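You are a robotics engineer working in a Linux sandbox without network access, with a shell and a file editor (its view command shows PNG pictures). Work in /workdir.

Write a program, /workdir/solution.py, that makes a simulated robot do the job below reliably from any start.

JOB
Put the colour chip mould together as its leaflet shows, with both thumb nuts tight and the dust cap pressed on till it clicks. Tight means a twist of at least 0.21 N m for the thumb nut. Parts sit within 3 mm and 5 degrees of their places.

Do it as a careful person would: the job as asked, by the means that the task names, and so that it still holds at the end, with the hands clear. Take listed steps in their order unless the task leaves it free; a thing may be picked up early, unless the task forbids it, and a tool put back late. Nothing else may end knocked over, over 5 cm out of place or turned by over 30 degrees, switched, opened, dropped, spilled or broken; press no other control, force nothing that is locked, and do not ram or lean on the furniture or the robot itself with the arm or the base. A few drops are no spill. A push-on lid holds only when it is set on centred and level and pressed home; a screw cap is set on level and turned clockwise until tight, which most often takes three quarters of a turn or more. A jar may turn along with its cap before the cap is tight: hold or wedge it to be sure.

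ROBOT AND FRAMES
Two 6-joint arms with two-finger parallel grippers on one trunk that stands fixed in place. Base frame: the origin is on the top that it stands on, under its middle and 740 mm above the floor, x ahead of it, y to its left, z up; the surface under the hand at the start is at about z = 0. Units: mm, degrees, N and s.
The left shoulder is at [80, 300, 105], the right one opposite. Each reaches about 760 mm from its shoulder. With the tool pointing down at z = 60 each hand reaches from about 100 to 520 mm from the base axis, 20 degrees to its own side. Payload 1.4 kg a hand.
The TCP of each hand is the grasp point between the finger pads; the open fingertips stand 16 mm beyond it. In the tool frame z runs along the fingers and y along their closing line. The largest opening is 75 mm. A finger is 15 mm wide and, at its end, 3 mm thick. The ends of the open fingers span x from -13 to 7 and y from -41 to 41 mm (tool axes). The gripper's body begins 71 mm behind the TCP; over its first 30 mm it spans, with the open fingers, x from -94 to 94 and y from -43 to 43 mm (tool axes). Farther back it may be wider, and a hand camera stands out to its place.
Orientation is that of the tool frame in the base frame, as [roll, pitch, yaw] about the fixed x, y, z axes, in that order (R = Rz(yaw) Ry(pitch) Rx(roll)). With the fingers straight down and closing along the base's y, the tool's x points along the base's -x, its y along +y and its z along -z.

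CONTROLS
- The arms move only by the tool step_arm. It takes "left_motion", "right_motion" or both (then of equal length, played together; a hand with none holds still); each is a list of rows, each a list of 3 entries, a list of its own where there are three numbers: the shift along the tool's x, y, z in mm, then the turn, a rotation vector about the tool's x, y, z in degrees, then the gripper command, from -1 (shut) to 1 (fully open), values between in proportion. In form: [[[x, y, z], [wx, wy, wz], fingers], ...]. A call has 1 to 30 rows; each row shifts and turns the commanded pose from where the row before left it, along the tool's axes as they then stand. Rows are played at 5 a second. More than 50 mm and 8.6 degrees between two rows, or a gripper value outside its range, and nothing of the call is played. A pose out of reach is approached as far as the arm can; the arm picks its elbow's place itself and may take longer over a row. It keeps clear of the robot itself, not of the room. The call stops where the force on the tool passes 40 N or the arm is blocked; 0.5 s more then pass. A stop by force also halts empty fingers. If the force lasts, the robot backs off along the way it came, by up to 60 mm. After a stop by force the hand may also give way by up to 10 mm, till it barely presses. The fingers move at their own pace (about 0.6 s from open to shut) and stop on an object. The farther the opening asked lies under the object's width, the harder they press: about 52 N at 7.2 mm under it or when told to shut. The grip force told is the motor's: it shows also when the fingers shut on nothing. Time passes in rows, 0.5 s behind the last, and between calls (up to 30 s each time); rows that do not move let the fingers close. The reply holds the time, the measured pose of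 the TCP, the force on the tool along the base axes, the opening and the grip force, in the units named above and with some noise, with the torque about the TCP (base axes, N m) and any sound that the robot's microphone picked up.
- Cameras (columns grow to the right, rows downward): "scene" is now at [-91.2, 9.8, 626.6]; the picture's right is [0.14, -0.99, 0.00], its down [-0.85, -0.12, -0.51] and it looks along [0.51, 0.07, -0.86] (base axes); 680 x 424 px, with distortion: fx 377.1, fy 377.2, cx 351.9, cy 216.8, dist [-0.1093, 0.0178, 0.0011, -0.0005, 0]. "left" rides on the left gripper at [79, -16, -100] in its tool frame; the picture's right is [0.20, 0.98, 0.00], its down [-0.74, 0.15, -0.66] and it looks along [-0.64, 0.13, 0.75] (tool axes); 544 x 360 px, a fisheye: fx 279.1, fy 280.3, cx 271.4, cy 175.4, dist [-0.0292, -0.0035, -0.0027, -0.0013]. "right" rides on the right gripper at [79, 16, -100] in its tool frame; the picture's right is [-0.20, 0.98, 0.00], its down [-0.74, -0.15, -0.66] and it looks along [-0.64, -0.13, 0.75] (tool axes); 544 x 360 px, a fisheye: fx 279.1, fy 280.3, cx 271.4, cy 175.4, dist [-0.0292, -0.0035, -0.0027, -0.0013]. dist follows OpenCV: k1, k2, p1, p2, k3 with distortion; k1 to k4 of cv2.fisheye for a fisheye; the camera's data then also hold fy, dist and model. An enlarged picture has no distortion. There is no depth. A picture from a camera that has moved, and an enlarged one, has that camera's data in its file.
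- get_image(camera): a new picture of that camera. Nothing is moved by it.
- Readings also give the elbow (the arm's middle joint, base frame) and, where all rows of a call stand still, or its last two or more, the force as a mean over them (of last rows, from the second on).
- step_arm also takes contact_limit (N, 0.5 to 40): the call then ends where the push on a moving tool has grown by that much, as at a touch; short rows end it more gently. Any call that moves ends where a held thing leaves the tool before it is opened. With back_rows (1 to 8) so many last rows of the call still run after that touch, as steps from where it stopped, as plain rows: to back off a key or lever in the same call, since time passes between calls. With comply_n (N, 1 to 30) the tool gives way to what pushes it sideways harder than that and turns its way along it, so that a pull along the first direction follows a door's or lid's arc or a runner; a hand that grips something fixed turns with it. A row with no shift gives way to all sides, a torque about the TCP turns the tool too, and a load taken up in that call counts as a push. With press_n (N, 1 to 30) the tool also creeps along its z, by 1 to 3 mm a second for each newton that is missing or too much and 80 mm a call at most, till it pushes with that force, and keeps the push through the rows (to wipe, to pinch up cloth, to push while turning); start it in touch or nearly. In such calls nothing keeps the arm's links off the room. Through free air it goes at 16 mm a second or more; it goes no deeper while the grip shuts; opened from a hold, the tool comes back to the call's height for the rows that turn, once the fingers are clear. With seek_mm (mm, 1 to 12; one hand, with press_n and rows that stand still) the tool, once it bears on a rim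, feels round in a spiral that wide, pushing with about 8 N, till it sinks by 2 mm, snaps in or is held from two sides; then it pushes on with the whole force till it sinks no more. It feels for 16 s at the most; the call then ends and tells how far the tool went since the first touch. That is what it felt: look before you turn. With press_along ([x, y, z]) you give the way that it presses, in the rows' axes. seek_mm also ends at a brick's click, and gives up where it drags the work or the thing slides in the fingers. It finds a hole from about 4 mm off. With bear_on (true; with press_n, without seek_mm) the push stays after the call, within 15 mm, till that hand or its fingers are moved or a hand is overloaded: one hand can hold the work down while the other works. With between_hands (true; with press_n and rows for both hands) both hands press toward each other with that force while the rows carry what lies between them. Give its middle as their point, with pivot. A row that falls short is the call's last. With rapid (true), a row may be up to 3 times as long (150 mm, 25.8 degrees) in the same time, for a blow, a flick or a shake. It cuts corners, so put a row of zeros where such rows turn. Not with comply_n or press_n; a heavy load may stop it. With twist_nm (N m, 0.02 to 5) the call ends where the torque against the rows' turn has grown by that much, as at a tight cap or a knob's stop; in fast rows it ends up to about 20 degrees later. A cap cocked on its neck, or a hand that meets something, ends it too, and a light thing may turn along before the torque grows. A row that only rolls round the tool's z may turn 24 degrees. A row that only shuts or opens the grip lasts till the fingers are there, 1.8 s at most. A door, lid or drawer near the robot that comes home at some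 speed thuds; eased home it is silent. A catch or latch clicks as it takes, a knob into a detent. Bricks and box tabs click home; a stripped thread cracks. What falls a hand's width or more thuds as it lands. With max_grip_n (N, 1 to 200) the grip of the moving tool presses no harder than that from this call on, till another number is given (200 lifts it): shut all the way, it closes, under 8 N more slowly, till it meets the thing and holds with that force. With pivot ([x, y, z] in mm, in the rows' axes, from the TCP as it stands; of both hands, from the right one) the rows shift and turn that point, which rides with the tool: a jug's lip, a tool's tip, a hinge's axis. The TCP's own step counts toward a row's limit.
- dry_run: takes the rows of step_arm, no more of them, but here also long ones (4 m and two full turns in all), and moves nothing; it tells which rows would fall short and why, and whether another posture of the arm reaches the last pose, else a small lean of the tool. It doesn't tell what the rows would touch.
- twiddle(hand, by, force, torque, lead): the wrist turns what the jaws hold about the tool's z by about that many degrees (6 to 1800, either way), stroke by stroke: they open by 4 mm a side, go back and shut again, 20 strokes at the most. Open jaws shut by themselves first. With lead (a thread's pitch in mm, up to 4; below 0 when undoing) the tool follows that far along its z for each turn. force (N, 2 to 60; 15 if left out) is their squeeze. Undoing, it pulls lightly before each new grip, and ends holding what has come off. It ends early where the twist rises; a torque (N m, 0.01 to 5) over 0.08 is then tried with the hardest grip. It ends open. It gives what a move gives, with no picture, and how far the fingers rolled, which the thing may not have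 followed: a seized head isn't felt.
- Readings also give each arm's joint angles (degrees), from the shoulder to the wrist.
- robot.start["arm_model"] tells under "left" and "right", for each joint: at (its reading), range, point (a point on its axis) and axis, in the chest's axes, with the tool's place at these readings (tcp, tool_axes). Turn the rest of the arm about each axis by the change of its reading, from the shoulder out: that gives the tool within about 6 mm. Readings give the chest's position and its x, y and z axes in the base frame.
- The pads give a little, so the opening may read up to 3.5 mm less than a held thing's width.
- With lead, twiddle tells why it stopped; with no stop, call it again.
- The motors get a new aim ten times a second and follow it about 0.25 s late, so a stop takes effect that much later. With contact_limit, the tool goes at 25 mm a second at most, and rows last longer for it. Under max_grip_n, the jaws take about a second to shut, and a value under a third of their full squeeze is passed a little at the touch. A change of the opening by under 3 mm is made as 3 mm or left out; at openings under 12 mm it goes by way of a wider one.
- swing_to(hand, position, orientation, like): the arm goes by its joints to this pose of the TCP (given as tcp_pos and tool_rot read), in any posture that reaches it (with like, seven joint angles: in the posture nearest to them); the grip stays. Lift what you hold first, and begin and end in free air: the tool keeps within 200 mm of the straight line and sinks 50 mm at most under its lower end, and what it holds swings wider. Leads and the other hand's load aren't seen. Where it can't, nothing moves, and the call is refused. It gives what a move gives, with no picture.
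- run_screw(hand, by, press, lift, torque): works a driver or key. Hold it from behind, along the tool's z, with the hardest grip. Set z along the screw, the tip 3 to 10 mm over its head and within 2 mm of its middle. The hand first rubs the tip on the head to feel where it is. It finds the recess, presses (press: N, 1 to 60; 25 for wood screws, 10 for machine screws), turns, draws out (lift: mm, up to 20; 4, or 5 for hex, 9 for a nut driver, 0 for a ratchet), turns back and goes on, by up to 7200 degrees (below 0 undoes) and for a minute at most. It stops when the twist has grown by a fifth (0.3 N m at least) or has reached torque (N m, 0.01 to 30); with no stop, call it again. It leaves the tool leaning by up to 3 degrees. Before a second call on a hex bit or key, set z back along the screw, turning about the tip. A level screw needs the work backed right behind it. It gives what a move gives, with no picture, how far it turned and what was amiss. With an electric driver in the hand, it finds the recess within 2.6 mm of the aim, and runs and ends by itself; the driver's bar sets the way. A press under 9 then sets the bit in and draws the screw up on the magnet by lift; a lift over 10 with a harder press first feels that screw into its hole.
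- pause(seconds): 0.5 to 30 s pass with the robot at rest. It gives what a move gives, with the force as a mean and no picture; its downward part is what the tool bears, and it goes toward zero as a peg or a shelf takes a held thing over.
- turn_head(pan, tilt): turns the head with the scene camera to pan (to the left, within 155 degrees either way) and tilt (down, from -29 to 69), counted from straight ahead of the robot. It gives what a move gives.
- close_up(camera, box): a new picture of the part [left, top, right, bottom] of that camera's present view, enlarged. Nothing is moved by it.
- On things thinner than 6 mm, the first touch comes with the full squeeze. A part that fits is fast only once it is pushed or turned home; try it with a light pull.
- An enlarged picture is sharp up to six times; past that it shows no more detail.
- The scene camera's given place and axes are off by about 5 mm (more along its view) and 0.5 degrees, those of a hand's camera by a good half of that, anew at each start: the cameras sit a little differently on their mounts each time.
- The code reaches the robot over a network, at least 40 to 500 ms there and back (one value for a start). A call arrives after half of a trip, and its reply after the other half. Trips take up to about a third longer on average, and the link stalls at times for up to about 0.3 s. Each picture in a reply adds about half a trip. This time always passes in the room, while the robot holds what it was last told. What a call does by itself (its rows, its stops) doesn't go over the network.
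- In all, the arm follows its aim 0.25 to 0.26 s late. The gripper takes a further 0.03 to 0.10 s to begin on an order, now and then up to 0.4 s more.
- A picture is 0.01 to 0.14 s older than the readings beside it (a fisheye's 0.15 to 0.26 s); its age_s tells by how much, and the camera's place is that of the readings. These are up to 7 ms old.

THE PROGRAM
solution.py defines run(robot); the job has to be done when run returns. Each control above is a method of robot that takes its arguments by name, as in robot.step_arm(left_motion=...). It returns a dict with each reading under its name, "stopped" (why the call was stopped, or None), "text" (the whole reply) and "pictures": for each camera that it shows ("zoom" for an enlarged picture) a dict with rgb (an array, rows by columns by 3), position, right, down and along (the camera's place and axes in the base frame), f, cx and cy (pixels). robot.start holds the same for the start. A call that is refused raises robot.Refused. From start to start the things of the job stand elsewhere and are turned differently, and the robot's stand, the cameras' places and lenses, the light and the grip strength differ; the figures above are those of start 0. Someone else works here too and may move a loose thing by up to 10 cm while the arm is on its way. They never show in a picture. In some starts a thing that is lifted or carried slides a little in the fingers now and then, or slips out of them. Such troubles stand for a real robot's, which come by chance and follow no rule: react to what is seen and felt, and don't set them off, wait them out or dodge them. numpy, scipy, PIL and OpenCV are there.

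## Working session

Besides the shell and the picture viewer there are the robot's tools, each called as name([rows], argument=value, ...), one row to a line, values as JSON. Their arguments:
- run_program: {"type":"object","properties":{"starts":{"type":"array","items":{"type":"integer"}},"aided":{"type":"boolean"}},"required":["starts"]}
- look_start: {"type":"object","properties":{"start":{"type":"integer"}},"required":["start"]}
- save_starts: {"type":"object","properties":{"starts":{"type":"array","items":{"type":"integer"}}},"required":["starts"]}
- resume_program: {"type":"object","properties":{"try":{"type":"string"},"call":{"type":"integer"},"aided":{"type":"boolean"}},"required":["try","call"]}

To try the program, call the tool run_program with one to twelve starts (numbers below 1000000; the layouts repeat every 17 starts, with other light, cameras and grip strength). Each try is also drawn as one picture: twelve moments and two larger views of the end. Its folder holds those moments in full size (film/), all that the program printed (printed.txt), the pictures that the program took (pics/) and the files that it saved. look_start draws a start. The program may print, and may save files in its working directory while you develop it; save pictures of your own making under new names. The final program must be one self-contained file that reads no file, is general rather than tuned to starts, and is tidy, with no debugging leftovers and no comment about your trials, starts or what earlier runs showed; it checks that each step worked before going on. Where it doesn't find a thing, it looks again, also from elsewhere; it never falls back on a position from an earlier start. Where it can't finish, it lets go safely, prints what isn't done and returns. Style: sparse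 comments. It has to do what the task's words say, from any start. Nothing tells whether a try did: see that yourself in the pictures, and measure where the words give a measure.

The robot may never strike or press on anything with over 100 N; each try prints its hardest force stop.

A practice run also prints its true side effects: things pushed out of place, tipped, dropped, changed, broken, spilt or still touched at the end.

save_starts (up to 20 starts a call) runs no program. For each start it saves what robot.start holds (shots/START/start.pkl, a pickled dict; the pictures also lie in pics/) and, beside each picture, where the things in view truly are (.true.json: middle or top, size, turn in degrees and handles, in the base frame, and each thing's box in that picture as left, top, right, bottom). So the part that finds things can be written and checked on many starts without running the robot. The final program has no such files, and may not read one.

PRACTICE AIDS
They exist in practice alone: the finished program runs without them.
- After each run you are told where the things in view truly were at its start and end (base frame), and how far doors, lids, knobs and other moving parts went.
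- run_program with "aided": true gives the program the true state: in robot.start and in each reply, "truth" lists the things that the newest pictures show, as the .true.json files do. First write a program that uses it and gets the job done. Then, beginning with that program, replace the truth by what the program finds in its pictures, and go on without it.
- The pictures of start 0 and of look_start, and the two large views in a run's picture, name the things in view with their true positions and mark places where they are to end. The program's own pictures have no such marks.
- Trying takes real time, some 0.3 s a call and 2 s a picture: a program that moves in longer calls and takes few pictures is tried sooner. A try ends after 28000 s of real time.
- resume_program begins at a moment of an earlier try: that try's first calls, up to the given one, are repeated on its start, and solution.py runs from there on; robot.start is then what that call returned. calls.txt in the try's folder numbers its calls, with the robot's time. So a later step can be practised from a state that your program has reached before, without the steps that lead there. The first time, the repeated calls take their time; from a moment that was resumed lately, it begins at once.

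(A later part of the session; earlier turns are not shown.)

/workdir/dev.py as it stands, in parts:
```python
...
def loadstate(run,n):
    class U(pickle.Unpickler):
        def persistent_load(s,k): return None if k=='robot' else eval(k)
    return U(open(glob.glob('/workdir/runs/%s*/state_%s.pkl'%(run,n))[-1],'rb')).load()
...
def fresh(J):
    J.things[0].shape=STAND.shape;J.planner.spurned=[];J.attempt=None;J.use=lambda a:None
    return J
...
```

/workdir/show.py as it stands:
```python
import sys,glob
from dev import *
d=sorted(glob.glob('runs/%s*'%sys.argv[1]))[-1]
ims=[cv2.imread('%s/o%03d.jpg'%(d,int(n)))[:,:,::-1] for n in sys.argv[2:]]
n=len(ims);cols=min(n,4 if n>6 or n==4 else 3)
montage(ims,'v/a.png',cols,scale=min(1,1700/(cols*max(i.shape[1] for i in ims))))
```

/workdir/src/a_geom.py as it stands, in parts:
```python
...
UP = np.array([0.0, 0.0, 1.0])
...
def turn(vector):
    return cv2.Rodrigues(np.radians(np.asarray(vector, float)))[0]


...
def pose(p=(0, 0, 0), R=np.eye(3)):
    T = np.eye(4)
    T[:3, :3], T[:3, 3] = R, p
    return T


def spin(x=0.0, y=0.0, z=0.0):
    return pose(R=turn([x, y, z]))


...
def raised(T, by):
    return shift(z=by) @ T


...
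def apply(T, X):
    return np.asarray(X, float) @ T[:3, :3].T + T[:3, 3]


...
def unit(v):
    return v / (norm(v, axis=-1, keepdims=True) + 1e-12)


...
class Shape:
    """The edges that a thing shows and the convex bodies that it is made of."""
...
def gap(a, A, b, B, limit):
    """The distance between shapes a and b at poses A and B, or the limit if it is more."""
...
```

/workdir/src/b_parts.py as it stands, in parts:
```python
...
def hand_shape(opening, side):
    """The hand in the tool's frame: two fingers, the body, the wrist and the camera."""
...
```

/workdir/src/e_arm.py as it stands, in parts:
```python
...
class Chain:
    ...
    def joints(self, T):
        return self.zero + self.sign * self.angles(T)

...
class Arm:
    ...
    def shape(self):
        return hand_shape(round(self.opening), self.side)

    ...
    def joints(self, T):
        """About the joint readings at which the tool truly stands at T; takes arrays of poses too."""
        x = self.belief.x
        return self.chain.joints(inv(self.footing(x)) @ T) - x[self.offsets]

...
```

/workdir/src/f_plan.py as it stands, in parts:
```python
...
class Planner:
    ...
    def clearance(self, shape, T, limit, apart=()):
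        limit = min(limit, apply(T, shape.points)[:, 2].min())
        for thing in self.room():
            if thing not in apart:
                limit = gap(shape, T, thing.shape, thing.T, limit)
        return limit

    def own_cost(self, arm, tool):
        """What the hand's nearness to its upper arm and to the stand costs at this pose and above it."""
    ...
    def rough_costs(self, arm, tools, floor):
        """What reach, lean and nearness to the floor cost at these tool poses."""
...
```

```bash
cd /workdir && awk '$1>=2205 && $1<=2720' runs/030_start71/log.txt | cut -c1-200
```

```text
 2205   o172 guide pin score 0.74 seen 97 sur 48 d [-0.9 -0.7  0.7] [ 0.4 -2.5  0.1] at [138.5  76.3  35.2] TRUE [131  72  35] t12 y64.0
 2211   o173 bolster score 0.75 seen 716 sur 13 d [-1.2 -2.3 -0.5] [-0.4  0.3 -0.2] at [153.  133.2  27.1] TRUE [145 131  40] t8 y-88.0
 2211   o174 guide pin score 0.77 seen 87 sur 12 d [-1.7 -0.1 -0.2] [ 0.4 -1.   0. ] at [137.3  76.5  34.5] TRUE [131  72  35] t12 y64.0
 2211 REVIEW [True, True, True, True, True, True, True]
 2211 STATE setting in the top plate 715
 2212 plan top plate right cost 23.3 from [399.2  -2.3  28.7] z [-0.   2.1 -9.8] to [150.1 133.   54.1] z [ 1.3  2.1 -9.7] seat 0 [64, 64]
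 2217   grip right 75 -> 74.5 0.1
 2218   o175 top plate score 0.85 seen 516 sur 3 d [-2.2 -4.6 -3. ] [0.1 0.4 0.1] at [397.   -4.6  20. ] TRUE [390  -5  23] t0 y-90.0
 2219   o176 polish top plate 0.85 [397.   -4.6  20. ] axis [ 0.1 -0.  10. ] TRUE [390  -5  23] t0 y-90.0
 2220   o177 top plate score 0.85 seen 516 sur 3 d [ 0.4  2.1 -3. ] [ 0.1  0.4 -0. ] at [396.9  -4.6  20. ] TRUE [390  -5  23] t0 y-90.0
 2221 plan top plate right cost 22.7 from [397.3  -7.   28.4] z [-0.   2.1 -9.8] to [150.  132.8  54.3] z [ 1.3  2.1 -9.7] seat 0 [64, 64]
 2222   grip right 64 -> 63.5 0.1
 2224   go [397.4  -7.   63.4] miss [ 0.4 -1.   1.6] [-0.5 -0.6  0.1] lag [0.9 1.8 2.7]
 2225   go [397.4  -7.   52.5] miss [ 0.4 -0.1  2. ] [-0.4 -0.7  0.2] lag [0.5 2.7 0.3]
 2227   o178 top plate score 0.83 seen 519 sur 2 d [-1.1  1.3 -0.6] [0.1 0.  0.2] at [396.2  -3.5  22.1] TRUE [390  -5  23] t0 y-90.0
 2229   go [396.4  -6.1  32.4] miss [ 0.1 -0.7 -0.9] [-0.4 -0.7  0. ] lag [-0.7  2.8 -1.9]
 2230   go [396.4  -6.1  28.4] miss [ 0.2  0.1 -0.3] [-0.3 -0.8 -0. ] lag [-0.7  2.8 -1.9]
 2232   grip right 0 -> 52.0 53.4
 2239   go [395.7  -5.7  73.3] miss [-0.6  1.3  0.7] [-0.9  0.8  0.1] lag [2.8 3.9 9.5]
 2240   o179 top plate score 0.82 seen 512 sur 3 d [ 0.5  0.8 -0.3] [0.1 0.6 0.1] at [394.1  -1.6  67.7] TRUE [388  -3  68] t1 y-90.0
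 2240   held [-1.2 -0.4  6.1] axis [-11.5  -0.6 -56.1]
 2251   o180 top plate score 0.84 seen 493 sur 54 d [ 0.8 -0.1 -7.3] [0.3 0.3 0.2] at [185.8 137.2  99.5] TRUE [178 133  98] t8 y-87.0
 2252   o181 top plate score 0.86 seen 492 sur 6 d [ 0.8 -0.  -7.3] [0.3 0.3 0.3] at [185.8 137.2  99.5] TRUE [178 133  98] t8 y-87.0
 2252   held [ 0.  -0.2 13.4] axis [-11.2  -0.8 -56.2]
 2253   o182 bolster score 0.64 seen 188 sur 2 d [1.3 0.1 0.8] [ 0.3 -0.1  0.1] at [155.  135.1  28.7] TRUE [145 131  40] t8 y-88.0
 2261   go [187.6 133.9 107.7] miss [0.6 0.7 1.8] [-1.7  0.7  0.1] lag [ 5.6  3.4 16.2]
 2263   o183 top plate score 0.86 seen 492 sur 0 d [-0.1 -0.1 -0. ] [0.  0.1 0. ] at [188.7 137.2  96.3] TRUE [180 134  96] t8 y-87.0
 2263   held [ 0.1 -0.1 13.3] axis [-11.2  -0.9 -56.2]
 2263   o184 bolster score 0.65 seen 188 sur 8 d [ 2.  -0.1  0.1] [ 0.1 -0.  -0.2] at [156.1 134.5  28. ] TRUE [145 131  40] t8 y-88.0
 2269   go [144.4 131.6  99.5] miss [0.3 0.1 0.7] [-2.2  0.5  0.6] lag [ 3.5  3.8 16.1]
 2270   go [144.7 131.6  97.6] miss [-0.2 -0.1  0.8] [-2.3  0.5  0.5] lag [ 3.5  3.8 16.1]
 2272   go [144.9 131.6  96.1] miss [-0.1 -0.   1.4] [-2.1  0.5  0.6] lag [ 3.5  3.8 16.1]
 2272   height 36.1 off [-0.5  0.1] F [0.2, 2.2, -2.6]
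 2276   height 29.7 off [ 0.6 -0.2] F [0.1, 1.4, -2.0]
 2280   height 25.8 off [ 0.1 -0.7] F [0.4, 0.6, -3.1]
 2284   height 17.2 off [ 0.2 -1.3] F [-0.6, 0.9, -4.1]
 2288   height 8.3 off [ 0.4 -1.3] F [-0.8, 1.2, -1.9]
 2293   height 2.0 off [ 0.3 -0.9] F [-0.8, 1.0, 0.1]
 2296   height 2.0 off [ 0.3 -0.8] F [-0.5, 1.6, 0.5]
 2303   grip right 64 -> 63.8 0.1
 2306   o185 bolster score 0.42 seen 311 sur 3 d [-1.5  0.1  1.3] [0.1 0.  0.3] at [153.6 134.2  29.3] TRUE [145 131  40] t8 y-88.0
 2307   o186 bolster score 0.46 seen 281 sur 1 d [-1.5  1.1  0.6] [ 0.2 -0.   0.2] at [153.6 135.2  28.6] TRUE [145 131  40] t8 y-88.0
 2308   o187 bolster score 0.47 seen 281 sur 0 d [-1.5  1.5  0.4] [0.1 0.  0.2] at [153.6 135.6  28.4] TRUE [145 131  40] t8 y-88.0
 2308 TROUBLE the bolster is not where it was call 756 in ['install', 'confirm', 'sight_mould']
 2310   grip right 73.8 -> 73.8 0.1
 2445   o188 bolster score 0.65 seen 511 sur 1 d [-0.1 -0.   0.5] [ 0.   0.5 -0.1] at [153.9 137.6  21.4] TRUE [145 131  40] t8 y-88.0
 2465 plan top plate left cost 35.9 from [151.7 134.4  56.8] z [ 1.3  1.8 -9.7] to [154.2 137.3  48.2] z [-0.2  2.1 -9.8] seat 0 [64, 64]
 2472   grip left 75 -> 75.0 0.1
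 2473   o189 top plate score 0.86 seen 678 sur 1 d [-1.6 -0.7 -2.4] [ 1.4  0.4 -0.1] at [151.  133.8  48.4] TRUE [143 130  48] t8 y-88.0
 2474   o190 polish top plate 0.86 [151.  133.8  48.4] axis [-1.4  0.   9.9] TRUE [143 130  48] t8 y-88.0
 2475   o191 top plate score 0.86 seen 678 sur 0 d [-0.5  0.7  1.6] [-0.2  0.7  0.1] at [151.  133.8  48.2] TRUE [143 130  48] t8 y-88.0
 2478 plan top plate left cost 30.8 from [150.2 133.5  54.2] z [ 1.1  2.  -9.7] to [154.2 137.3  48.2] z [-0.2  2.1 -9.8] seat 0 [64, 64]
 2479   grip left 64 -> 64.0 0.0
 2481   go [145.8 133.3  88.9] miss [1.7 1.3 1.6] [-0.2 -0.5 -0.1] lag [-1.3 -1.8 -2.7]
 2482   go [146.7 133.3  82.2] miss [1.4 0.2 0.2] [-0.3 -0.5 -0. ] lag [-2.2 -2.2 -3.6]
 2484   o192 top plate score 0.81 seen 626 sur 0 d [-0.2  0.1 -0. ] [ 0.  -0.3 -0. ] at [150.8 133.8  48.2] TRUE [143 130  48] t8 y-88.0
 2485   go [149.5 133.5  58.2] miss [-0.4 -0.1 -0.1] [-0.4 -0.2  0.1] lag [-2.2 -2.2 -3.6]
 2486   go [150.  133.6  54.2] miss [-0.5  0.6 -0.1] [-0.3 -0.1  0.1] lag [-2.2 -2.2 -3.6]
 2489   grip left 0 -> 52.0 52.9
 2497   go [143.8 133.6  98.4] miss [ 1.1 -1.6 -2.4] [-0.1 -0.2 -0. ] lag [-3.1 -1.1  1.9]
 2499   o193 top plate score 0.84 seen 470 sur 2 d [0.1 0.7 0.4] [ 0.2  0.7 -0.1] at [145.4 131.7  90.8] TRUE [138 128  90] t8 y-88.0
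 2499   held [-0.4  0.2  5.3] axis [ 11.4   0.7 -56.2]
 2505   o194 top plate score 0.81 seen 455 sur 1 d [ 0.1 -0.  -0.2] [-0.3  0.  -0.1] at [198.7 135.4  97. ] TRUE [191 131  97] t1 y-88.0
 2505   held [-0.4  0.2  5.4] axis [ 11.7   0.7 -56.1]
 2506   o195 bolster score 0.53 seen 258 sur 3 d [ 0.2 -2.5  0.7] [-0.5 -0.1  0.1] at [154.3 135.1  21.8] TRUE [145 131  40] t8 y-88.0
 2512   go [198.7 138.7  87.6] miss [-0.3 -0.1 -1.6] [-0.6 -0.2  0. ] lag [-2.6  1.6  2.4]
 2513   o196 top plate score 0.83 seen 453 sur 0 d [ 0.  -0.1 -0.1] [-0.1 -0.1 -0.1] at [198.4 138.4  80.6] TRUE [191 133  81] t1 y-88.0
 2513   held [-0.4  0.2  5.4] axis [ 11.8   0.7 -56.1]
 2514   o197 bolster score 0.53 seen 248 sur 2 d [-0.2 -0.5 -0.5] [-0.1 -0.2  0. ] at [153.4 136.7  21.2] TRUE [145 131  40] t8 y-88.0
 2534   go [153.4 136.5  86.1] miss [ 7.8 -2.4  0.4] [-0.6 -3.  -1.7] lag [-5.5  1.9 -0.4]
 2545   go [153.4 136.5  84.1] miss [ 5.6 -2.4  1.4] [-1.4 -2.6 -2.3] lag [-8.7  3.5 -2. ]
 2555   go [153.4 136.5  82.6] miss [ 3.9 -2.6  2.2] [-1.7 -2.5 -2.5] lag [-5.7  4.  -3.3]
 2555   height 37.0 off [-2.9 -4. ] F [16.2, -2.4, 10.9]
 2560   height 34.5 off [-2.9 -3.8] F [17.3, -2.4, 14.3]
 2563   height 33.5 off [-2.7 -3.7] F [18.1, -2.0, 14.3]
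 2563   stir 3.5
 2575   height 30.7 off [-2.9 -4.1] F [14.7, -3.1, 10.4]
 2579   height 29.4 off [-1.3 -3.6] F [16.7, -3.0, 15.5]
 2579   stir 3.5
 2592   height 30.4 off [-3. -4.] F [15.7, -1.8, 15.1]
 2609 TROUBLE the left arm does not get to its goal call 829 in ['install', 'insert', 'go', 'reach']
 2612   grip left 0 -> 52.0 53.5
 2640   go [150.  133.9  73.8] miss [-6.   1.2  5.7] [-0.4  1.8  0.7] lag [ 4.2 -0.9 -4. ]
 2642   STOPPED stopped in row 2 (left hand): the force on the tool passed its limit at 43 N (the readings are from after the stop); the commanded pose is now the measured one
 2642 TROUBLE the left arm was stopped: stopped in row 2 (left hand): the force on the tool passed its limit at 43 N (the readings are from after the stop); the commanded pose is now the measured one 
 2645   grip left 0 -> 52.0 53.0
 2668   go [150.  133.9  73.8] miss [ 4.6 -2.6  1.5] [-0.7 -2.2 -1. ] lag [-3.2  2.  -1.1]
 2672   STOPPED stopped in row 3 (left hand): the force on the tool passed its limit at 41 N (the readings are from after the stop); the commanded pose is now the measured one
 2672 TROUBLE the left arm was stopped: stopped in row 3 (left hand): the force on the tool passed its limit at 41 N (the readings are from after the stop); the commanded pose is now the measured one 
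 2675   grip left 0 -> 52.0 52.8
 2694   go [150.  133.9  73.8] miss [-1.4 -2.5  2.9] [-2.   0.7  0.3] lag [ 0.9  1.8 -2.1]
 2704   grip left 61.8 -> 61.8 0.0
 2707 plan top plate left cost 39.8 from [148.8 132.4  76.5] z [ 1.   1.6 -9.8] to [153.5 136.9  48.5] z [-0.2  2.1 -9.8] seat 0 [64, 64]
 2710   grip left 75 -> 74.8 0.1
 2713   o198 top plate score 0.29 seen 700 sur 0 d [ 1.  -0.8  0.7] [0.7 0.1 1.4] at [150.5 131.5  71.2] TRUE [152 131  72] t59 y-88.0
 2714   o199 polish top plate 0.40 [130.8 130.9  71.8] axis [-1.1  0.1  9.9] TRUE [152 131  72] t59 y-88.0
 2714 TROUBLE the top plate is not where it was call 871 in ['install', 'approach', 'inspect']
 2716   grip left 75 -> 74.8 0.2
```

```bash
cd /workdir && awk '$1>=1400 && $1<=1580' runs/030_start80/log.txt | cut -c1-200; ls runs/030_start80 | grep state
```

```text
 1405   o112 core pin score 0.90 seen 79 sur 1 d [ 1.7 -1.3 -3.7] [-0.2 -0.4 -0.1] at [ 201.3 -220.8    9.2] TRUE [ 194 -222   13] t90 y-116.0
 1405 scan core pin 13 [[199.0, -220.0, 13.0]]
 1418 plan core pin right cost 49.8 from [ 212.7 -226.1   26.3] z [-5.4  2.7 -8. ] to [338.7 154.6  37.4] z [ 0.   7.9 -6.1] seat None [22, 22]
 1425   grip right 34.8 -> 35.1 0.1
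 1426   o113 core pin score 0.90 seen 88 sur 2 d [-4.3 -0.9 -2.5] [0.3 0.9 0.4] at [ 195.2 -220.4   10.4] TRUE [ 194 -222   13] t90 y-116.0
 1427   o114 polish core pin 0.90 [ 195.2 -220.4   10.3] axis [-9.   4.4  0.1] TRUE [ 194 -222   13] t90 y-116.0
 1427   o115 core pin score 0.90 seen 89 sur 0 d [-0.2 -0.1 -2.5] [0.  0.1 0. ] at [ 195.2 -220.4   10.4] TRUE [ 194 -222   13] t90 y-116.0
 1434 plan core pin right cost 48.2 from [ 212.  -228.2   26.1] z [-5.5  2.7 -7.9] to [338.7 154.6  40.9] z [ 0.   7.9 -6.1] seat None [22, 22]
 1435   grip right 22 -> 21.8 0.2
 1435   go [ 212.  -228.2   61.1] miss [-1.4 -1.4  1.5] [-0.1 -0.2  0.1] lag [0. 0. 0.]
 1437   go [ 212.  -228.2   38. ] miss [-0.4 -1.3 -0.8] [-0.1 -0.2  0.1] lag [ 0.6  0.9 -0.6]
 1438   o116 core pin score 0.94 seen 92 sur 0 d [-0.6  0.2 -1.1] [-0.   0.1 -0.1] at [ 194.9 -219.8   11.7] TRUE [ 194 -222   13] t90 y-116.0
 1446   go [ 211.9 -227.9   30.1] miss [-1.5 -0.6  0.6] [-0.2  0.1  0.1] lag [ 1.2  3.7 -2. ]
 1455   go [ 211.9 -227.9   26.1] miss [-2.  -0.7 -0.4] [-1.4  1.8 -0.1] lag [ 6.5  7.  -8.4]
 1457   grip right 0 -> 16.4 51.5
 1460   grip right 22 -> 22.2 0.1
 1460 TROUBLE the core pin is not where it was call 453 in ['install', 'take']
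 1464   grip right 32.2 -> 32.0 0.1
 1511   o117 core pin score 0.88 seen 61 sur 0 d [-0.1  0.1  0.2] [-0. -0. -0.] at [ 199.3 -219.3   13.1] TRUE [ 194 -222   13] t90 y-116.0
 1511 scan core pin 14 [[199.0, -219.0, 13.0]]
 1529 plan core pin right cost 70.6 from [ 205.4 -222.3   25.9] z [-1.2  0.6 -9.9] to [ 273.6 -156.    25.9] z [ 0.7 -1.1 -9.9] seat None [22, 22]
 1533   grip right 34.8 -> 35.5 0.0
 1535   o118 core pin score 0.92 seen 90 sur 3 d [-2.5 -2.2 -2.6] [-0.8 -1.   0.6] at [ 196.9 -221.5   10.3] TRUE [ 194 -222   13] t90 y-116.0
 1535   o119 polish core pin 0.92 [ 196.9 -221.5   10.3] axis [ 9.  -4.4  0.2] TRUE [ 194 -222   13] t90 y-116.0
 1535   o120 core pin score 0.92 seen 92 sur 2 d [ 0.4 -0.6 -2. ] [-0.3 -0.3 -0.1] at [ 196.7 -221.3   10.9] TRUE [ 194 -222   13] t90 y-116.0
 1542 plan core pin right cost 57.8 from [ 209.8 -227.5   26. ] z [-5.4  2.7 -8. ] to [338.6 154.6  37.4] z [ 0.   7.9 -6.1] seat None [22, 22]
 1545   grip right 34.8 -> 35.5 0.1
 1546   o121 core pin score 0.91 seen 91 sur 0 d [-0.6  0.3 -1.2] [ 0.2  0.4 -0.3] at [ 195.8 -220.7   11.4] TRUE [ 194 -222   13] t90 y-116.0
 1547   o122 polish core pin 0.91 [ 195.8 -220.7   11.4] axis [ 9.  -4.4 -0. ] TRUE [ 194 -222   13] t90 y-116.0
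 1548   o123 core pin score 0.91 seen 91 sur 0 d [-0.2 -0.1 -1.4] [0. 0. 0.] at [ 195.8 -220.7   11.5] TRUE [ 194 -222   13] t90 y-116.0
 1555 plan core pin right cost 57.5 from [ 209.3 -227.1   26.1] z [-5.5  2.7 -7.9] to [338.6 154.6  37.4] z [ 0.   7.9 -6.1] seat None [22, 22]
 1556   grip right 22 -> 22.2 0.1
 1558   go [ 209.3 -227.1   61.1] miss [ 0.7  1.5 -1.1] [-0.1  0.2 -0.4] lag [-0.2  1.7 -0.3]
 1559   go [ 209.3 -227.1   38. ] miss [-1.   0.8  1.4] [ 0.   0.1 -0.4] lag [-0.2  1.7 -0.3]
 1560   o124 core pin score 0.94 seen 94 sur 1 d [-0.4  0.3 -0.3] [-0.1 -0.4  0. ] at [ 195.6 -220.1   12.5] TRUE [ 194 -222   13] t90 y-116.0
 1563   go [ 208.8 -226.8   30.2] miss [0.6 0.3 1.4] [ 0.3 -0.3 -0.2] lag [-0.3  1.1 -1.7]
 1571   go [ 208.8 -226.8   26.2] miss [3.  3.4 1.5] [ 2.3 -1.5 -0.3] lag [ -6.8  -4.  -10. ]
 1574   grip right 0 -> 0.0 39.2
 1577   grip right 22 -> 21.8 0.0
 1577 TROUBLE the core pin is not where it was call 506 in ['install', 'take']
 1579   grip right 31.8 -> 32.0 0.1
state_147.pkl
state_191.pkl
state_297.pkl
state_334.pkl
state_45.pkl
state_62.pkl
state_84.pkl
```

```bash
cd /workdir && cat > t9.py <<'E'
from dev import *
J=fresh(loadstate('030_start80',334))
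for t in J.things: print(t.kind.name,t.T[:3,3],t.T[:3,2],bool(t.parent))
z=unit(np.array([-5.5,2.7,-7.9]));y=unit(np.cross(UP,z));x=np.cross(y,z)
if x[2]<0: x,y=-x,-y
T=pose((212,-228.2,26.1),np.c_[x,y,z]);print(T)
h=hand_shape(22,-1)
for t in J.things[1:]:
    g=[round(gap(Shape(1,[s]),T,t.shape,t.T,60),1) for s in h.solids]
    if min(g)<40: print(t.kind.name,g)
E
python3 t9.py; python3 show.py 030_start80 113 116 124
```

```text
stand [0. 0. 0.] [0. 0. 1.] False
kit board [323.02  17.68   0.  ] [0. 0. 1.] False
leaflet [498.43  12.25   2.  ] [0. 0. 1.] False
cloth [0. 0. 0.] [0. 0. 1.] False
cloth [0. 0. 0.] [0. 0. 1.] False
bolster [251.78  18.03  29.89] [-0. -0.  1.] False
top plate [396.99  -3.4   23.  ] [-0.  0.  1.] False
cavity insert [251.76  45.99  30.9 ] [-0. -0.  1.] True
locating ring [ 443.2  -225.13   13.49] [-0. -0.  1.] False
dust cap [ 386.01 -214.84   15.97] [-0.01  0.    1.  ] False
runner block [252.18  18.22  30.9 ] [-0. -0.  1.] True
thumb nut [ 178.64 -109.25   17.67] [-0.01  0.01  1.  ] False
thumb nut [ 280.23 -261.04   17.  ] [-0.01  0.01  1.  ] False
sprue bush [ 172.43 -190.54   24.34] [-0.  0.  1.] False
guide pin [482.28 308.68  20.87] [-0.  0.  1.] False
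guide pin [ 455.92 -163.22   36.58] [-0.38 -0.83  0.41] False
core pin [240.75  55.17  42.87] [-0. -0.  1.] True
core pin [489.42 255.93   4.78] [ 1.   -0.02  0.01] False
cavity insert [251.42 -10.19  30.86] [-0. -0.  1.] True
[[  -0.71    0.44   -0.55  212.  ]
 [   0.35    0.9     0.27 -228.2 ]
 [   0.61   -0.     -0.79   26.1 ]
 [   0.      0.      0.      1.  ]]
kit board [np.float64(2.4), np.float64(10.5), np.float64(2.4), np.float64(10.5), np.float64(4.1), np.float64(52.9), 60]
cloth [60, np.float64(27.6), 60, 60, np.float64(12.9), np.float64(24.4), 60]
dust cap [60, 60, 60, np.float64(40.8), np.float64(27.7), np.float64(34.4), 60]
thumb nut [np.float64(18.4), np.float64(0.7), np.float64(18.4), np.float64(0.4), np.float64(11.7), np.float64(50.2), np.float64(49.7)]
sprue bush [np.float64(30.9), np.float64(43.7), np.float64(25.4), np.float64(31.8), 60, 60, 60]
```

View /workdir/v/a.png

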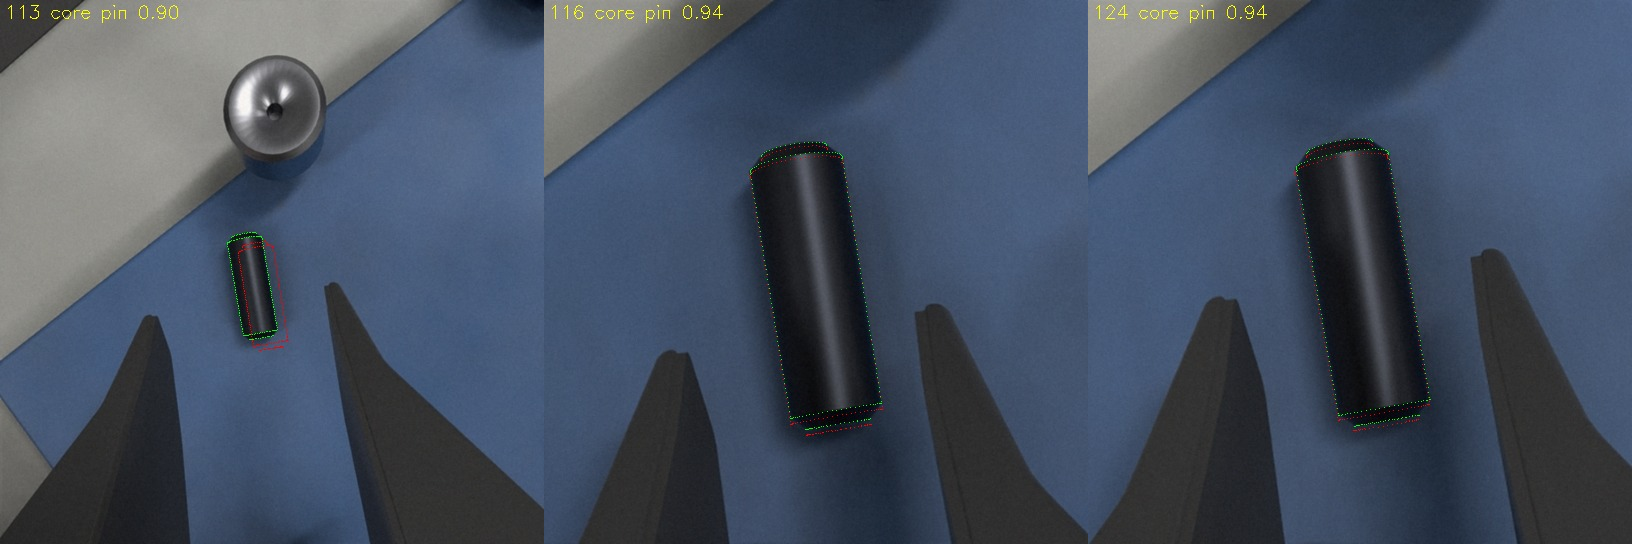

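```bash
cd /workdir && ls runs/030_start74 | grep state; awk '$1>=1586 && $1<=1912' runs/030_start74/log.txt | cut -c1-200; cat > t10.py <<'E'
from dev import *
import itertools,time
J=fresh(loadstate('030_start74',499))
for t in J.things: print(t.kind.name,t.T[:3,3],t.T[:3,2],bool(t.parent))
arm=J.arms[1]
point=np.array([169,-375,8.])
heading = np.degrees(np.arctan2(*(point - arm.chain.point[0])[1::-1]))
for yaw in (0,40,-40,80,-80,110,-110):
  for far in (0,50,100):
    row=[]
    for outward in (0, 10, 20, 30, 40, -15, -30,-45):
        R = (spin(z=heading) @ spin(y=-outward) @ spin(z=yaw) @ spin(y=180) )
        T = pose(point - apply(R, arm.seat[:3, 3] + (230 + far+outward) * unit(np.array([-0.42, 0, 0.9])))) @ R
        T = raised(T, max(0, 105 - apply(T, arm.shape.points)[:, 2].min()))
        row.append('%5.1f/%4.0f/%4.0f'%(J.planner.rough_costs(arm, T[None], 0)[0],J.planner.clearance(arm.shape, T, 30),J.planner.own_cost(arm,T)))
    print('%4d %3d'%(yaw,far),*row)
E
python3 t10.py
```

```text
state_111.pkl
state_147.pkl
state_180.pkl
state_214.pkl
state_251.pkl
state_287.pkl
state_324.pkl
state_332.pkl
state_368.pkl
state_41.pkl
state_499.pkl
state_57.pkl
state_77.pkl
 1586   o171 bolster score 0.98 seen 86 sur 0 d [ 0.2  0.2 -0.1] [ 0. -0. -0.] at [ 244.7 -181.7   29.5] TRUE [ 245 -185   42] t0 y-90.0
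 1586   o172 thumb nut score 0.72 seen 156 sur 3 d [0.1 0.2 2. ] [ 1.1 -1.2 -0. ] at [ 244.6 -101.7   74.5] TRUE [ 245 -105   74] t0 y172.0
 1586 INSTALLED thumb nut [  0.2  -0.2  -0.1   0.    0.  135. ] clock 785.3 call 499
 1586 STATE setting in the thumb nut 499
 1589 plan NONE thumb nut [ 334.5 -546.5   14.2] [ 1.5 -2.   9.7]
 1597   o173 thumb nut score 0.16 seen 111 sur 0 d [-4.1  4.6  7.2] [ 0.4  0.1 -0. ] at [ 330.4 -541.9   21.4] TRUE [ 166 -358   17] t0 y135.0
 1601   o174 polish thumb nut 0.50 [ 343.2 -521.4   14.1] axis [ 2.  -8.7  4.5] TRUE [ 166 -358   17] t0 y135.0
 1601 TROUBLE the thumb nut is not where it was call 502 in ['install', 'approach', 'inspect']
 1603   grip right 48.6 -> 48.6 0.2
 1658 scan thumb nut 10 []
 1727 scan thumb nut 15 []
 1753   o175 polish thumb nut 0.74 [ 169.  -374.2    7.9] axis [ 0.6  0.7 10. ] TRUE [ 166 -358   17] t0 y135.0
 1755   o176 polish thumb nut 0.60 [ 185.7 -187.6   23.9] axis [ 8.5 -0.   5.3] TRUE [ 245 -105   74] t0 y172.0
 1756   o177 thumb nut score 0.74 seen 126 sur 0 d [ 1.2 -6.3 -3. ] [-0.3  0.1  0. ] at [ 169.4 -376.7    6.7] TRUE [ 166 -358   17] t0 y135.0
 1768 plan NONE thumb nut [ 168.9 -374.1    8.5] [ 0.6  0.7 10. ]
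 1769 TROUBLE the thumb nut is not where it was call 553 in ['install', 'approach']
 1774   grip left 71.8 -> 71.8 0.0
 1818 scan thumb nut 11 []
 1873 scan thumb nut 13 []
 1894   o178 polish thumb nut 0.74 [ 169.2 -374.9    7.6] axis [ 0.7  0.6 10. ] TRUE [ 166 -358   17] t0 y135.0
 1897   o179 thumb nut score 0.74 seen 126 sur 1 d [ 1.3 -6.6 -3.2] [-0.2 -0.   0. ] at [ 169.6 -376.8    6.6] TRUE [ 166 -358   17] t0 y135.0
 1912 plan NONE thumb nut [ 169.  -374.1    8.5] [0.7 0.7 9.9]
 1912 TROUBLE the thumb nut is not where it was call 605 in ['install', 'approach']
stand [0. 0. 0.] [0. 0. 1.] False
kit board [ 316.1  -181.09    0.  ] [0. 0. 1.] False
leaflet [ 500.58 -180.12    2.  ] [0. 0. 1.] False
cloth [0. 0. 0.] [0. 0. 1.] False
cloth [0. 0. 0.] [0. 0. 1.] False
cloth [0. 0. 0.] [0. 0. 1.] False
bolster [ 244.49 -181.93   29.55] [ 0. -0.  1.] False
top plate [ 244.26 -181.76   50.59] [ 0. -0.  1.] True
cavity insert [ 244.69 -209.84   30.62] [ 0. -0.  1.] True
cavity insert [ 244.4  -153.31   30.47] [ 0. -0.  1.] True
locating ring [ 402.26 -406.55   13.5 ] [-0.  0.  1.] False
dust cap [ 337.05 -465.79   16.01] [-0.  0.  1.] False
runner block [ 244.49 -181.81   30.55] [ 0. -0.  1.] True
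sprue bush [ 269.51 -443.57   25.  ] [-0.01  0.    1.  ] False
guide pin [ 260.1  -123.23   38.41] [ 0. -0.  1.] True
guide pin [ 228.19 -239.83   38.67] [ 0. -0.  1.] True
core pin [ 233.16 -143.98   42.47] [ 0.   -0.01  1.  ] True
core pin [ 255.56 -219.23   42.41] [-0. -0.  1.] True
thumb nut [ 244.65 -101.73   73.82] [ 0. -0.  1.] True
thumb nut [ 334.52 -546.49   14.19] [ 0.15 -0.2   0.97] False
   0   0   inf/  30/  23   inf/  30/  40   inf/  30/ inf   inf/  30/ inf   inf/  30/ inf   inf/  30/   9   inf/  30/   9   inf/  30/  18
   0  50   inf/  30/  20   inf/  30/  31   inf/  30/  28   inf/  30/ inf   inf/  30/ inf   inf/  30/  10   inf/  30/   9   inf/  30/  13
   0 100   inf/  30/  17   inf/  30/  25   inf/  30/  38   inf/  30/  34   inf/  30/  24   inf/  30/  15   inf/  30/  12   inf/  30/  15
  40   0   inf/  30/   3   inf/  30/   7   inf/  30/  21   inf/  30/ inf   inf/  30/ inf   inf/  30/   1   inf/  30/   1   inf/  30/   3
  40  50   inf/  30/   1   inf/  30/   7   inf/  30/  21   inf/  30/  44   inf/  30/ inf   inf/  30/   0   inf/  30/   0   inf/  30/   3
  40 100   inf/  30/   0   inf/  30/   2   inf/  30/   9   inf/  30/  21   inf/  30/  18   inf/  30/   0   inf/  30/   0   inf/  30/   3
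 -40   0   inf/  30/   6   inf/  30/  16   inf/  30/  32   inf/  30/ inf   inf/  30/ inf   inf/  30/   0   inf/  30/   0   inf/  30/   0
 -40  50   inf/  30/   6   inf/  30/  19   inf/  30/  38   inf/  30/ inf   inf/  30/ inf   inf/  30/   0   inf/  30/   0   inf/  30/   0
 -40 100   inf/  30/   3   inf/  30/  11   inf/  30/  30   inf/  30/  29   inf/  30/  20   inf/  30/   0   inf/  30/   0   inf/  30/   2
  80   0   inf/  30/   0   inf/  30/   2   inf/  30/  11   inf/  30/ inf   inf/  30/ inf   inf/  30/   0   inf/  30/   0   inf/  30/   0
  80  50   inf/  30/   0   inf/  30/   0   inf/  30/   5   inf/  30/  30   inf/  30/  39   inf/  30/   0   inf/  30/   0   inf/  30/   0
  80 100   inf/  30/   0   inf/  30/   0   inf/  30/   3   inf/  30/  14   inf/  30/  15   inf/  30/   0   inf/  30/   0   inf/  30/   1
 -80   0   inf/  30/   5   inf/  30/  14   inf/  30/  25   inf/  30/ inf   inf/  30/ inf   inf/  30/   0   inf/  30/   0   inf/  30/   0
 -80  50   inf/  30/   1   inf/  30/   7   inf/  30/  18   inf/  30/  42   inf/  30/ inf   inf/  30/   0   inf/  30/   0   inf/  30/   0
 -80 100   inf/  30/   0   inf/  30/   0   inf/  30/   8   inf/  30/  15   inf/  30/  15   inf/  30/   0   inf/  30/   0   inf/  30/   0
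 110   0   inf/  30/   0   inf/  30/   3   inf/  30/  11   inf/  30/ inf   inf/  30/ inf   inf/  30/   0   inf/  30/   0   inf/  30/   0
 110  50   inf/  30/   0   inf/  30/   0   inf/  30/   1   inf/  30/ inf   inf/  30/ inf   inf/  30/   0   inf/  30/   0   inf/  30/   0
 110 100   inf/  30/   0   inf/  30/   0   inf/  30/   1   inf/  30/  13   inf/  30/  26   inf/  30/   0   inf/  30/   0   inf/  30/   2
-110   0   inf/  30/   4   inf/  30/  14   inf/  30/  26   inf/  30/ inf   inf/  30/ inf   inf/  30/   0   inf/  30/   0   inf/  30/   0
-110  50   inf/  30/   0   inf/  30/   1   inf/  30/  10   inf/  30/  41   inf/  30/ inf   inf/  30/   0   inf/  30/   0   inf/  30/   0
-110 100   inf/  30/   0   inf/  30/   1   inf/  30/   4   inf/  30/  12   inf/  30/  20   inf/  30/   0   inf/  30/   0   inf/  30/   0
```

```bash
cd /workdir && cat > t10.py <<'E'
from dev import *
import itertools,time
J=fresh(loadstate('030_start74',499))
arm=J.arms[1]
print(arm.chain.range, arm.chain.point[0], arm.chain.wrist)
for point in ([169,-375,8.],[166,-358,17],[150,-300,10],[130,-220,10],[100,-420,10],[100,0,10],[150,-133,30]):
  point=np.array(point,float)
  heading = np.degrees(np.arctan2(*(point - arm.chain.point[0])[1::-1]))
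  print('point',point)
  for sight in (25,8):
   for far in (230,280):
    ok=[]
    for yaw in (0,40,-40,80,-80):
      for outward in (0, 10, 20, 30, 40, -15, -30,-45):
        R = (spin(z=heading) @ spin(y=-outward) @ spin(z=yaw) @ spin(y=180) )
        T = pose(point - apply(R, arm.seat[:3, 3] + (far+outward) * turn([0,-sight,0])[:,2])) @ R
        T = raised(T, max(0, 105 - apply(T, arm.shape.points)[:, 2].min()))
        c=J.planner.rough_costs(arm, T[None], 0)[0]
        if np.isfinite(c): ok.append('%d/%d:%.0f'%(yaw,outward,J.planner.own_cost(arm,T)))
        if (yaw,far,sight)==(0,230,25) and point[1]==-375: print(outward,T[:3,3],arm.joints(T),arm.joints(raised(T,45)))
    print('  ',sight,far,*ok)
E
python3 t10.py
```

```text
[[-148.    173.  ]
 [ -88.    118.  ]
 [  35.73  175.  ]
 [ -88.     88.  ]
 [   2.    178.  ]
 [-118.    118.  ]] [  59.9 -300.1   64. ] [ -43.93    0.02 -166.35]
point [ 169. -375.    8.]
0 [ 144.6  -378.82  121.  ] [-41.31 -22.64 123.4   82.08  87.81  -3.69] [-41.36 -21.29 112.26  91.86  87.81  -3.74]
10 [ 124.6  -365.1   121.66] [-43.83 -38.03 129.46  81.51  86.45  -6.06] [-43.9  -35.06 117.76  90.24  86.44  -6.13]
20 [ 103.32 -350.48  121.81] [-51.04 -53.88 133.44  83.94  82.73 -12.5 ] [-51.14 -48.93 121.55  90.9   82.7  -12.6 ]
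30 [  81.71 -335.65  121.46] [-112.83  -60.87  134.01  102.28   59.05  -73.31] [-112.28  -55.02  122.16  107.99   59.12  -72.69]
40 [  60.82 -321.31  120.6 ] [ 162.02  -40.71  137.48  124.18   76.84 -164.19] [ 162.26  -38.62  126.39  133.15   76.69 -163.99]
-15 [ 170.35 -396.5   121.75] [-39.66  -1.9  111.64  88.06  88.79  -1.97] [-39.7   -2.08 101.57  98.3   88.8   -2.  ]
-30 [ 189.04 -409.33  121.36] [-38.91  15.7   99.95  97.14  89.35  -0.99] [-38.94  14.49  91.18 107.13  89.36  -1.01]
-45 [ 199.34 -416.4   134.7 ] [-38.54  29.25  88.83 109.71  89.75  -0.28] [-38.56  27.51  81.06 119.22  89.77  -0.3 ]
   25 230
   25 280
   8 230
   8 280
point [ 166. -358.   17.]
   25 230
   25 280
   8 230
   8 280
point [ 150. -300.   10.]
   25 230
   25 280
   8 230
   8 280
point [ 130. -220.   10.]
   25 230
   25 280
   8 230
   8 280
point [ 100. -420.   10.]
   25 230
   25 280
   8 230
   8 280
point [100.   0.  10.]
   25 230 0/10:0 0/20:0 0/30:7 0/40:29 40/10:17 40/20:15 40/30:2 40/40:1 -40/10:2 -40/20:0 -40/30:0 80/20:14 80/30:6 80/40:1 -80/10:22 -80/20:3 -80/30:0
   25 280 0/20:1 0/30:17 40/20:3 40/30:0 -40/20:0 -40/30:0 80/20:3 80/30:0 -80/20:3 -80/30:0
   8 230 0/20:0 0/30:0 0/40:1 40/30:34 40/40:6 -40/10:0 -40/20:0 -40/30:0 -40/40:1 80/30:18 80/40:1 -80/10:5 -80/20:2 -80/30:0 -80/40:0
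   8 280 0/30:0 0/40:1 40/30:12 40/40:1 -40/30:0 -40/40:3 80/30:5 -80/20:0 -80/30:0
point [ 150. -133.   30.]
   25 230 40/20:1
   25 280
   8 230
   8 280
```

```bash
cd /workdir && cat > t10.py <<'E'
from dev import *
import itertools,time
J=fresh(loadstate('030_start74',499))
arm=J.arms[1]
for point in ([169,-375,8.],[166,-358,17],[150,-300,10],[130,-220,10],[100,-420,10],[100,0,10],[150,-133,30],[20,-150,10],[60,-180,10],[530,0,10],[530,-600,10]):
  point=np.array(point,float)
  heading = np.degrees(np.arctan2(*(point - arm.chain.point[0])[1::-1]))
  print('point',point)
  for sight,far,low in ((25,230,105),(25,180,55),(5,180,55)):
    ok=[]
    for yaw in (0,50,-50):
      for outward in (0, 10, 20, 30, 40, -15, -30):
        R = (spin(z=heading) @ spin(y=-outward) @ spin(z=yaw) @ spin(y=180) )
        T = pose(point - apply(R, arm.seat[:3, 3] + (far+outward) * turn([0,-sight,0])[:,2])) @ R
        T = raised(T, max(0, low - apply(T, arm.shape.points)[:, 2].min()))
        c=J.planner.rough_costs(arm, raised(T,-45)[None], -99)[0]
        if np.isfinite(c): ok.append('%d/%d:%.0f'%(yaw,outward,J.planner.own_cost(arm,raised(T,-45))))
    print('  ',sight,far,*ok)
E
python3 t10.py
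```

```text
point [ 169. -375.    8.]
   25 230 0/0:39 50/0:4 -50/0:12
   25 180 0/0:38 0/10:inf 0/-15:8 0/-30:4 50/0:6 50/10:15 50/-15:0 -50/0:8 -50/10:25 -50/-15:0
   5 180 0/0:1 0/10:11 0/20:35 0/-15:0 50/0:2 50/10:10 50/20:27 50/-15:0 -50/0:2 -50/10:9 -50/20:26 -50/-15:0
point [ 166. -358.   17.]
   25 230 0/0:inf 50/0:5 -50/0:17
   25 180 0/0:inf 0/10:inf 0/-15:14 0/-30:6 50/0:7 50/10:20 50/-15:1 -50/0:12 -50/-15:2 -50/-30:0
   5 180 0/0:4 0/10:16 0/20:39 0/-15:0 50/0:4 50/10:14 50/20:31 50/-15:0 -50/0:3 -50/10:13 -50/20:33 -50/-15:0
point [ 150. -300.   10.]
   25 230 0/0:inf 50/0:22
   25 180 0/0:inf 0/-15:36 0/-30:15 50/0:21 50/-15:5 50/-30:1 -50/0:31 -50/-15:9 -50/-30:2
   5 180 0/0:20 0/10:42 0/-15:4 0/-30:3 50/0:16 50/10:31 50/-15:3 -50/0:17 -50/10:35 -50/-15:3 -50/-30:0
point [ 130. -220.   10.]
   25 230 0/0:inf 50/0:15
   25 180 0/0:inf 0/-15:28 0/-30:13 50/0:15 50/-15:3 -50/0:22 -50/-15:5 -50/-30:1
   5 180 0/0:14 0/10:33 0/20:inf 0/-15:2 50/0:10 50/10:23 50/20:41 50/-15:2 -50/0:13 -50/10:30 -50/20:inf -50/-15:2 -50/-30:0
point [ 100. -420.   10.]
   25 230 0/0:inf 50/0:6 -50/0:17
   25 180 0/0:inf 0/10:inf 0/-15:12 0/-30:6 50/0:9 50/10:22 50/-15:2 -50/0:13 -50/-15:4 -50/-30:1
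   5 180 0/0:4 0/10:16 0/20:41 0/-15:0 50/0:4 50/10:15 50/20:35 50/-15:0 -50/0:3 -50/10:11 -50/20:30 -50/-15:0
point [100.   0.  10.]
   25 230 0/0:0 0/10:0 0/20:1 0/30:20 0/40:inf 50/0:8 50/10:25 50/20:12 50/30:2 50/40:4 -50/0:10 -50/10:3 -50/20:0 -50/30:1
   25 180 0/0:0 0/10:0 0/20:0 0/30:7 0/40:22 50/20:35 50/30:16 50/40:4 -50/0:10 -50/10:3 -50/20:1 -50/30:0 -50/40:4 -50/-15:22
   5 180 0/0:0 0/10:0 0/20:0 0/30:0 0/40:2 50/40:38 -50/0:2 -50/10:1 -50/20:0 -50/30:0 -50/40:2
point [ 150. -133.   30.]
   25 230 0/0:8 0/10:26 50/0:0 50/10:0 50/20:6 -50/0:0 -50/10:4
   25 180 0/0:5 0/10:20 0/20:45 0/-15:0 50/0:0 50/10:0 50/20:4 50/-15:0 -50/0:0 -50/10:2 -50/20:12 -50/-15:0
   5 180 0/0:0 0/10:0 0/20:3 0/30:18 0/-15:0 50/0:1 50/10:7 50/20:4 50/30:12 50/-15:0 -50/0:0 -50/10:0 -50/20:4 -50/30:18 -50/-15:0
point [  20. -150.   10.]
   25 230 0/0:34 0/10:inf 50/0:2 50/10:12 -50/0:8 -50/10:26
   25 180 0/0:31 0/10:inf 50/0:2 50/10:10 -50/0:5 -50/10:18
   5 180 0/10:28 0/20:29 50/0:2 50/10:6 50/20:19 50/30:45 50/-15:25 -50/0:0 -50/10:7 -50/20:24 -50/30:inf
point [  60. -180.   10.]
   25 230 0/0:inf 50/0:12
   25 180 0/0:inf 0/10:inf 0/-15:23 50/0:11 50/10:28 -50/0:19 -50/-15:6 -50/-30:3
   5 180 0/0:10 0/10:28 0/20:inf 50/0:15 50/10:20 50/20:37 -50/0:9 -50/10:25 -50/20:inf -50/-15:1
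point [530.   0.  10.]
   25 230 0/20:0 0/30:0 0/40:0 50/30:0 50/40:0 -50/20:0 -50/30:0 -50/40:0
   25 180 0/30:0 0/40:0 50/30:0 50/40:0 -50/20:0 -50/30:0 -50/40:0
   5 180 0/40:0 50/40:0 -50/30:0 -50/40:0
point [ 530. -600.   10.]
   25 230 0/30:0 0/40:0 50/30:0 50/40:0 -50/20:0 -50/30:0 -50/40:0
   25 180 0/30:0 0/40:0 50/30:0 50/40:0 -50/20:0 -50/30:0 -50/40:0
   5 180 0/40:0 50/40:0 -50/30:0 -50/40:0
```

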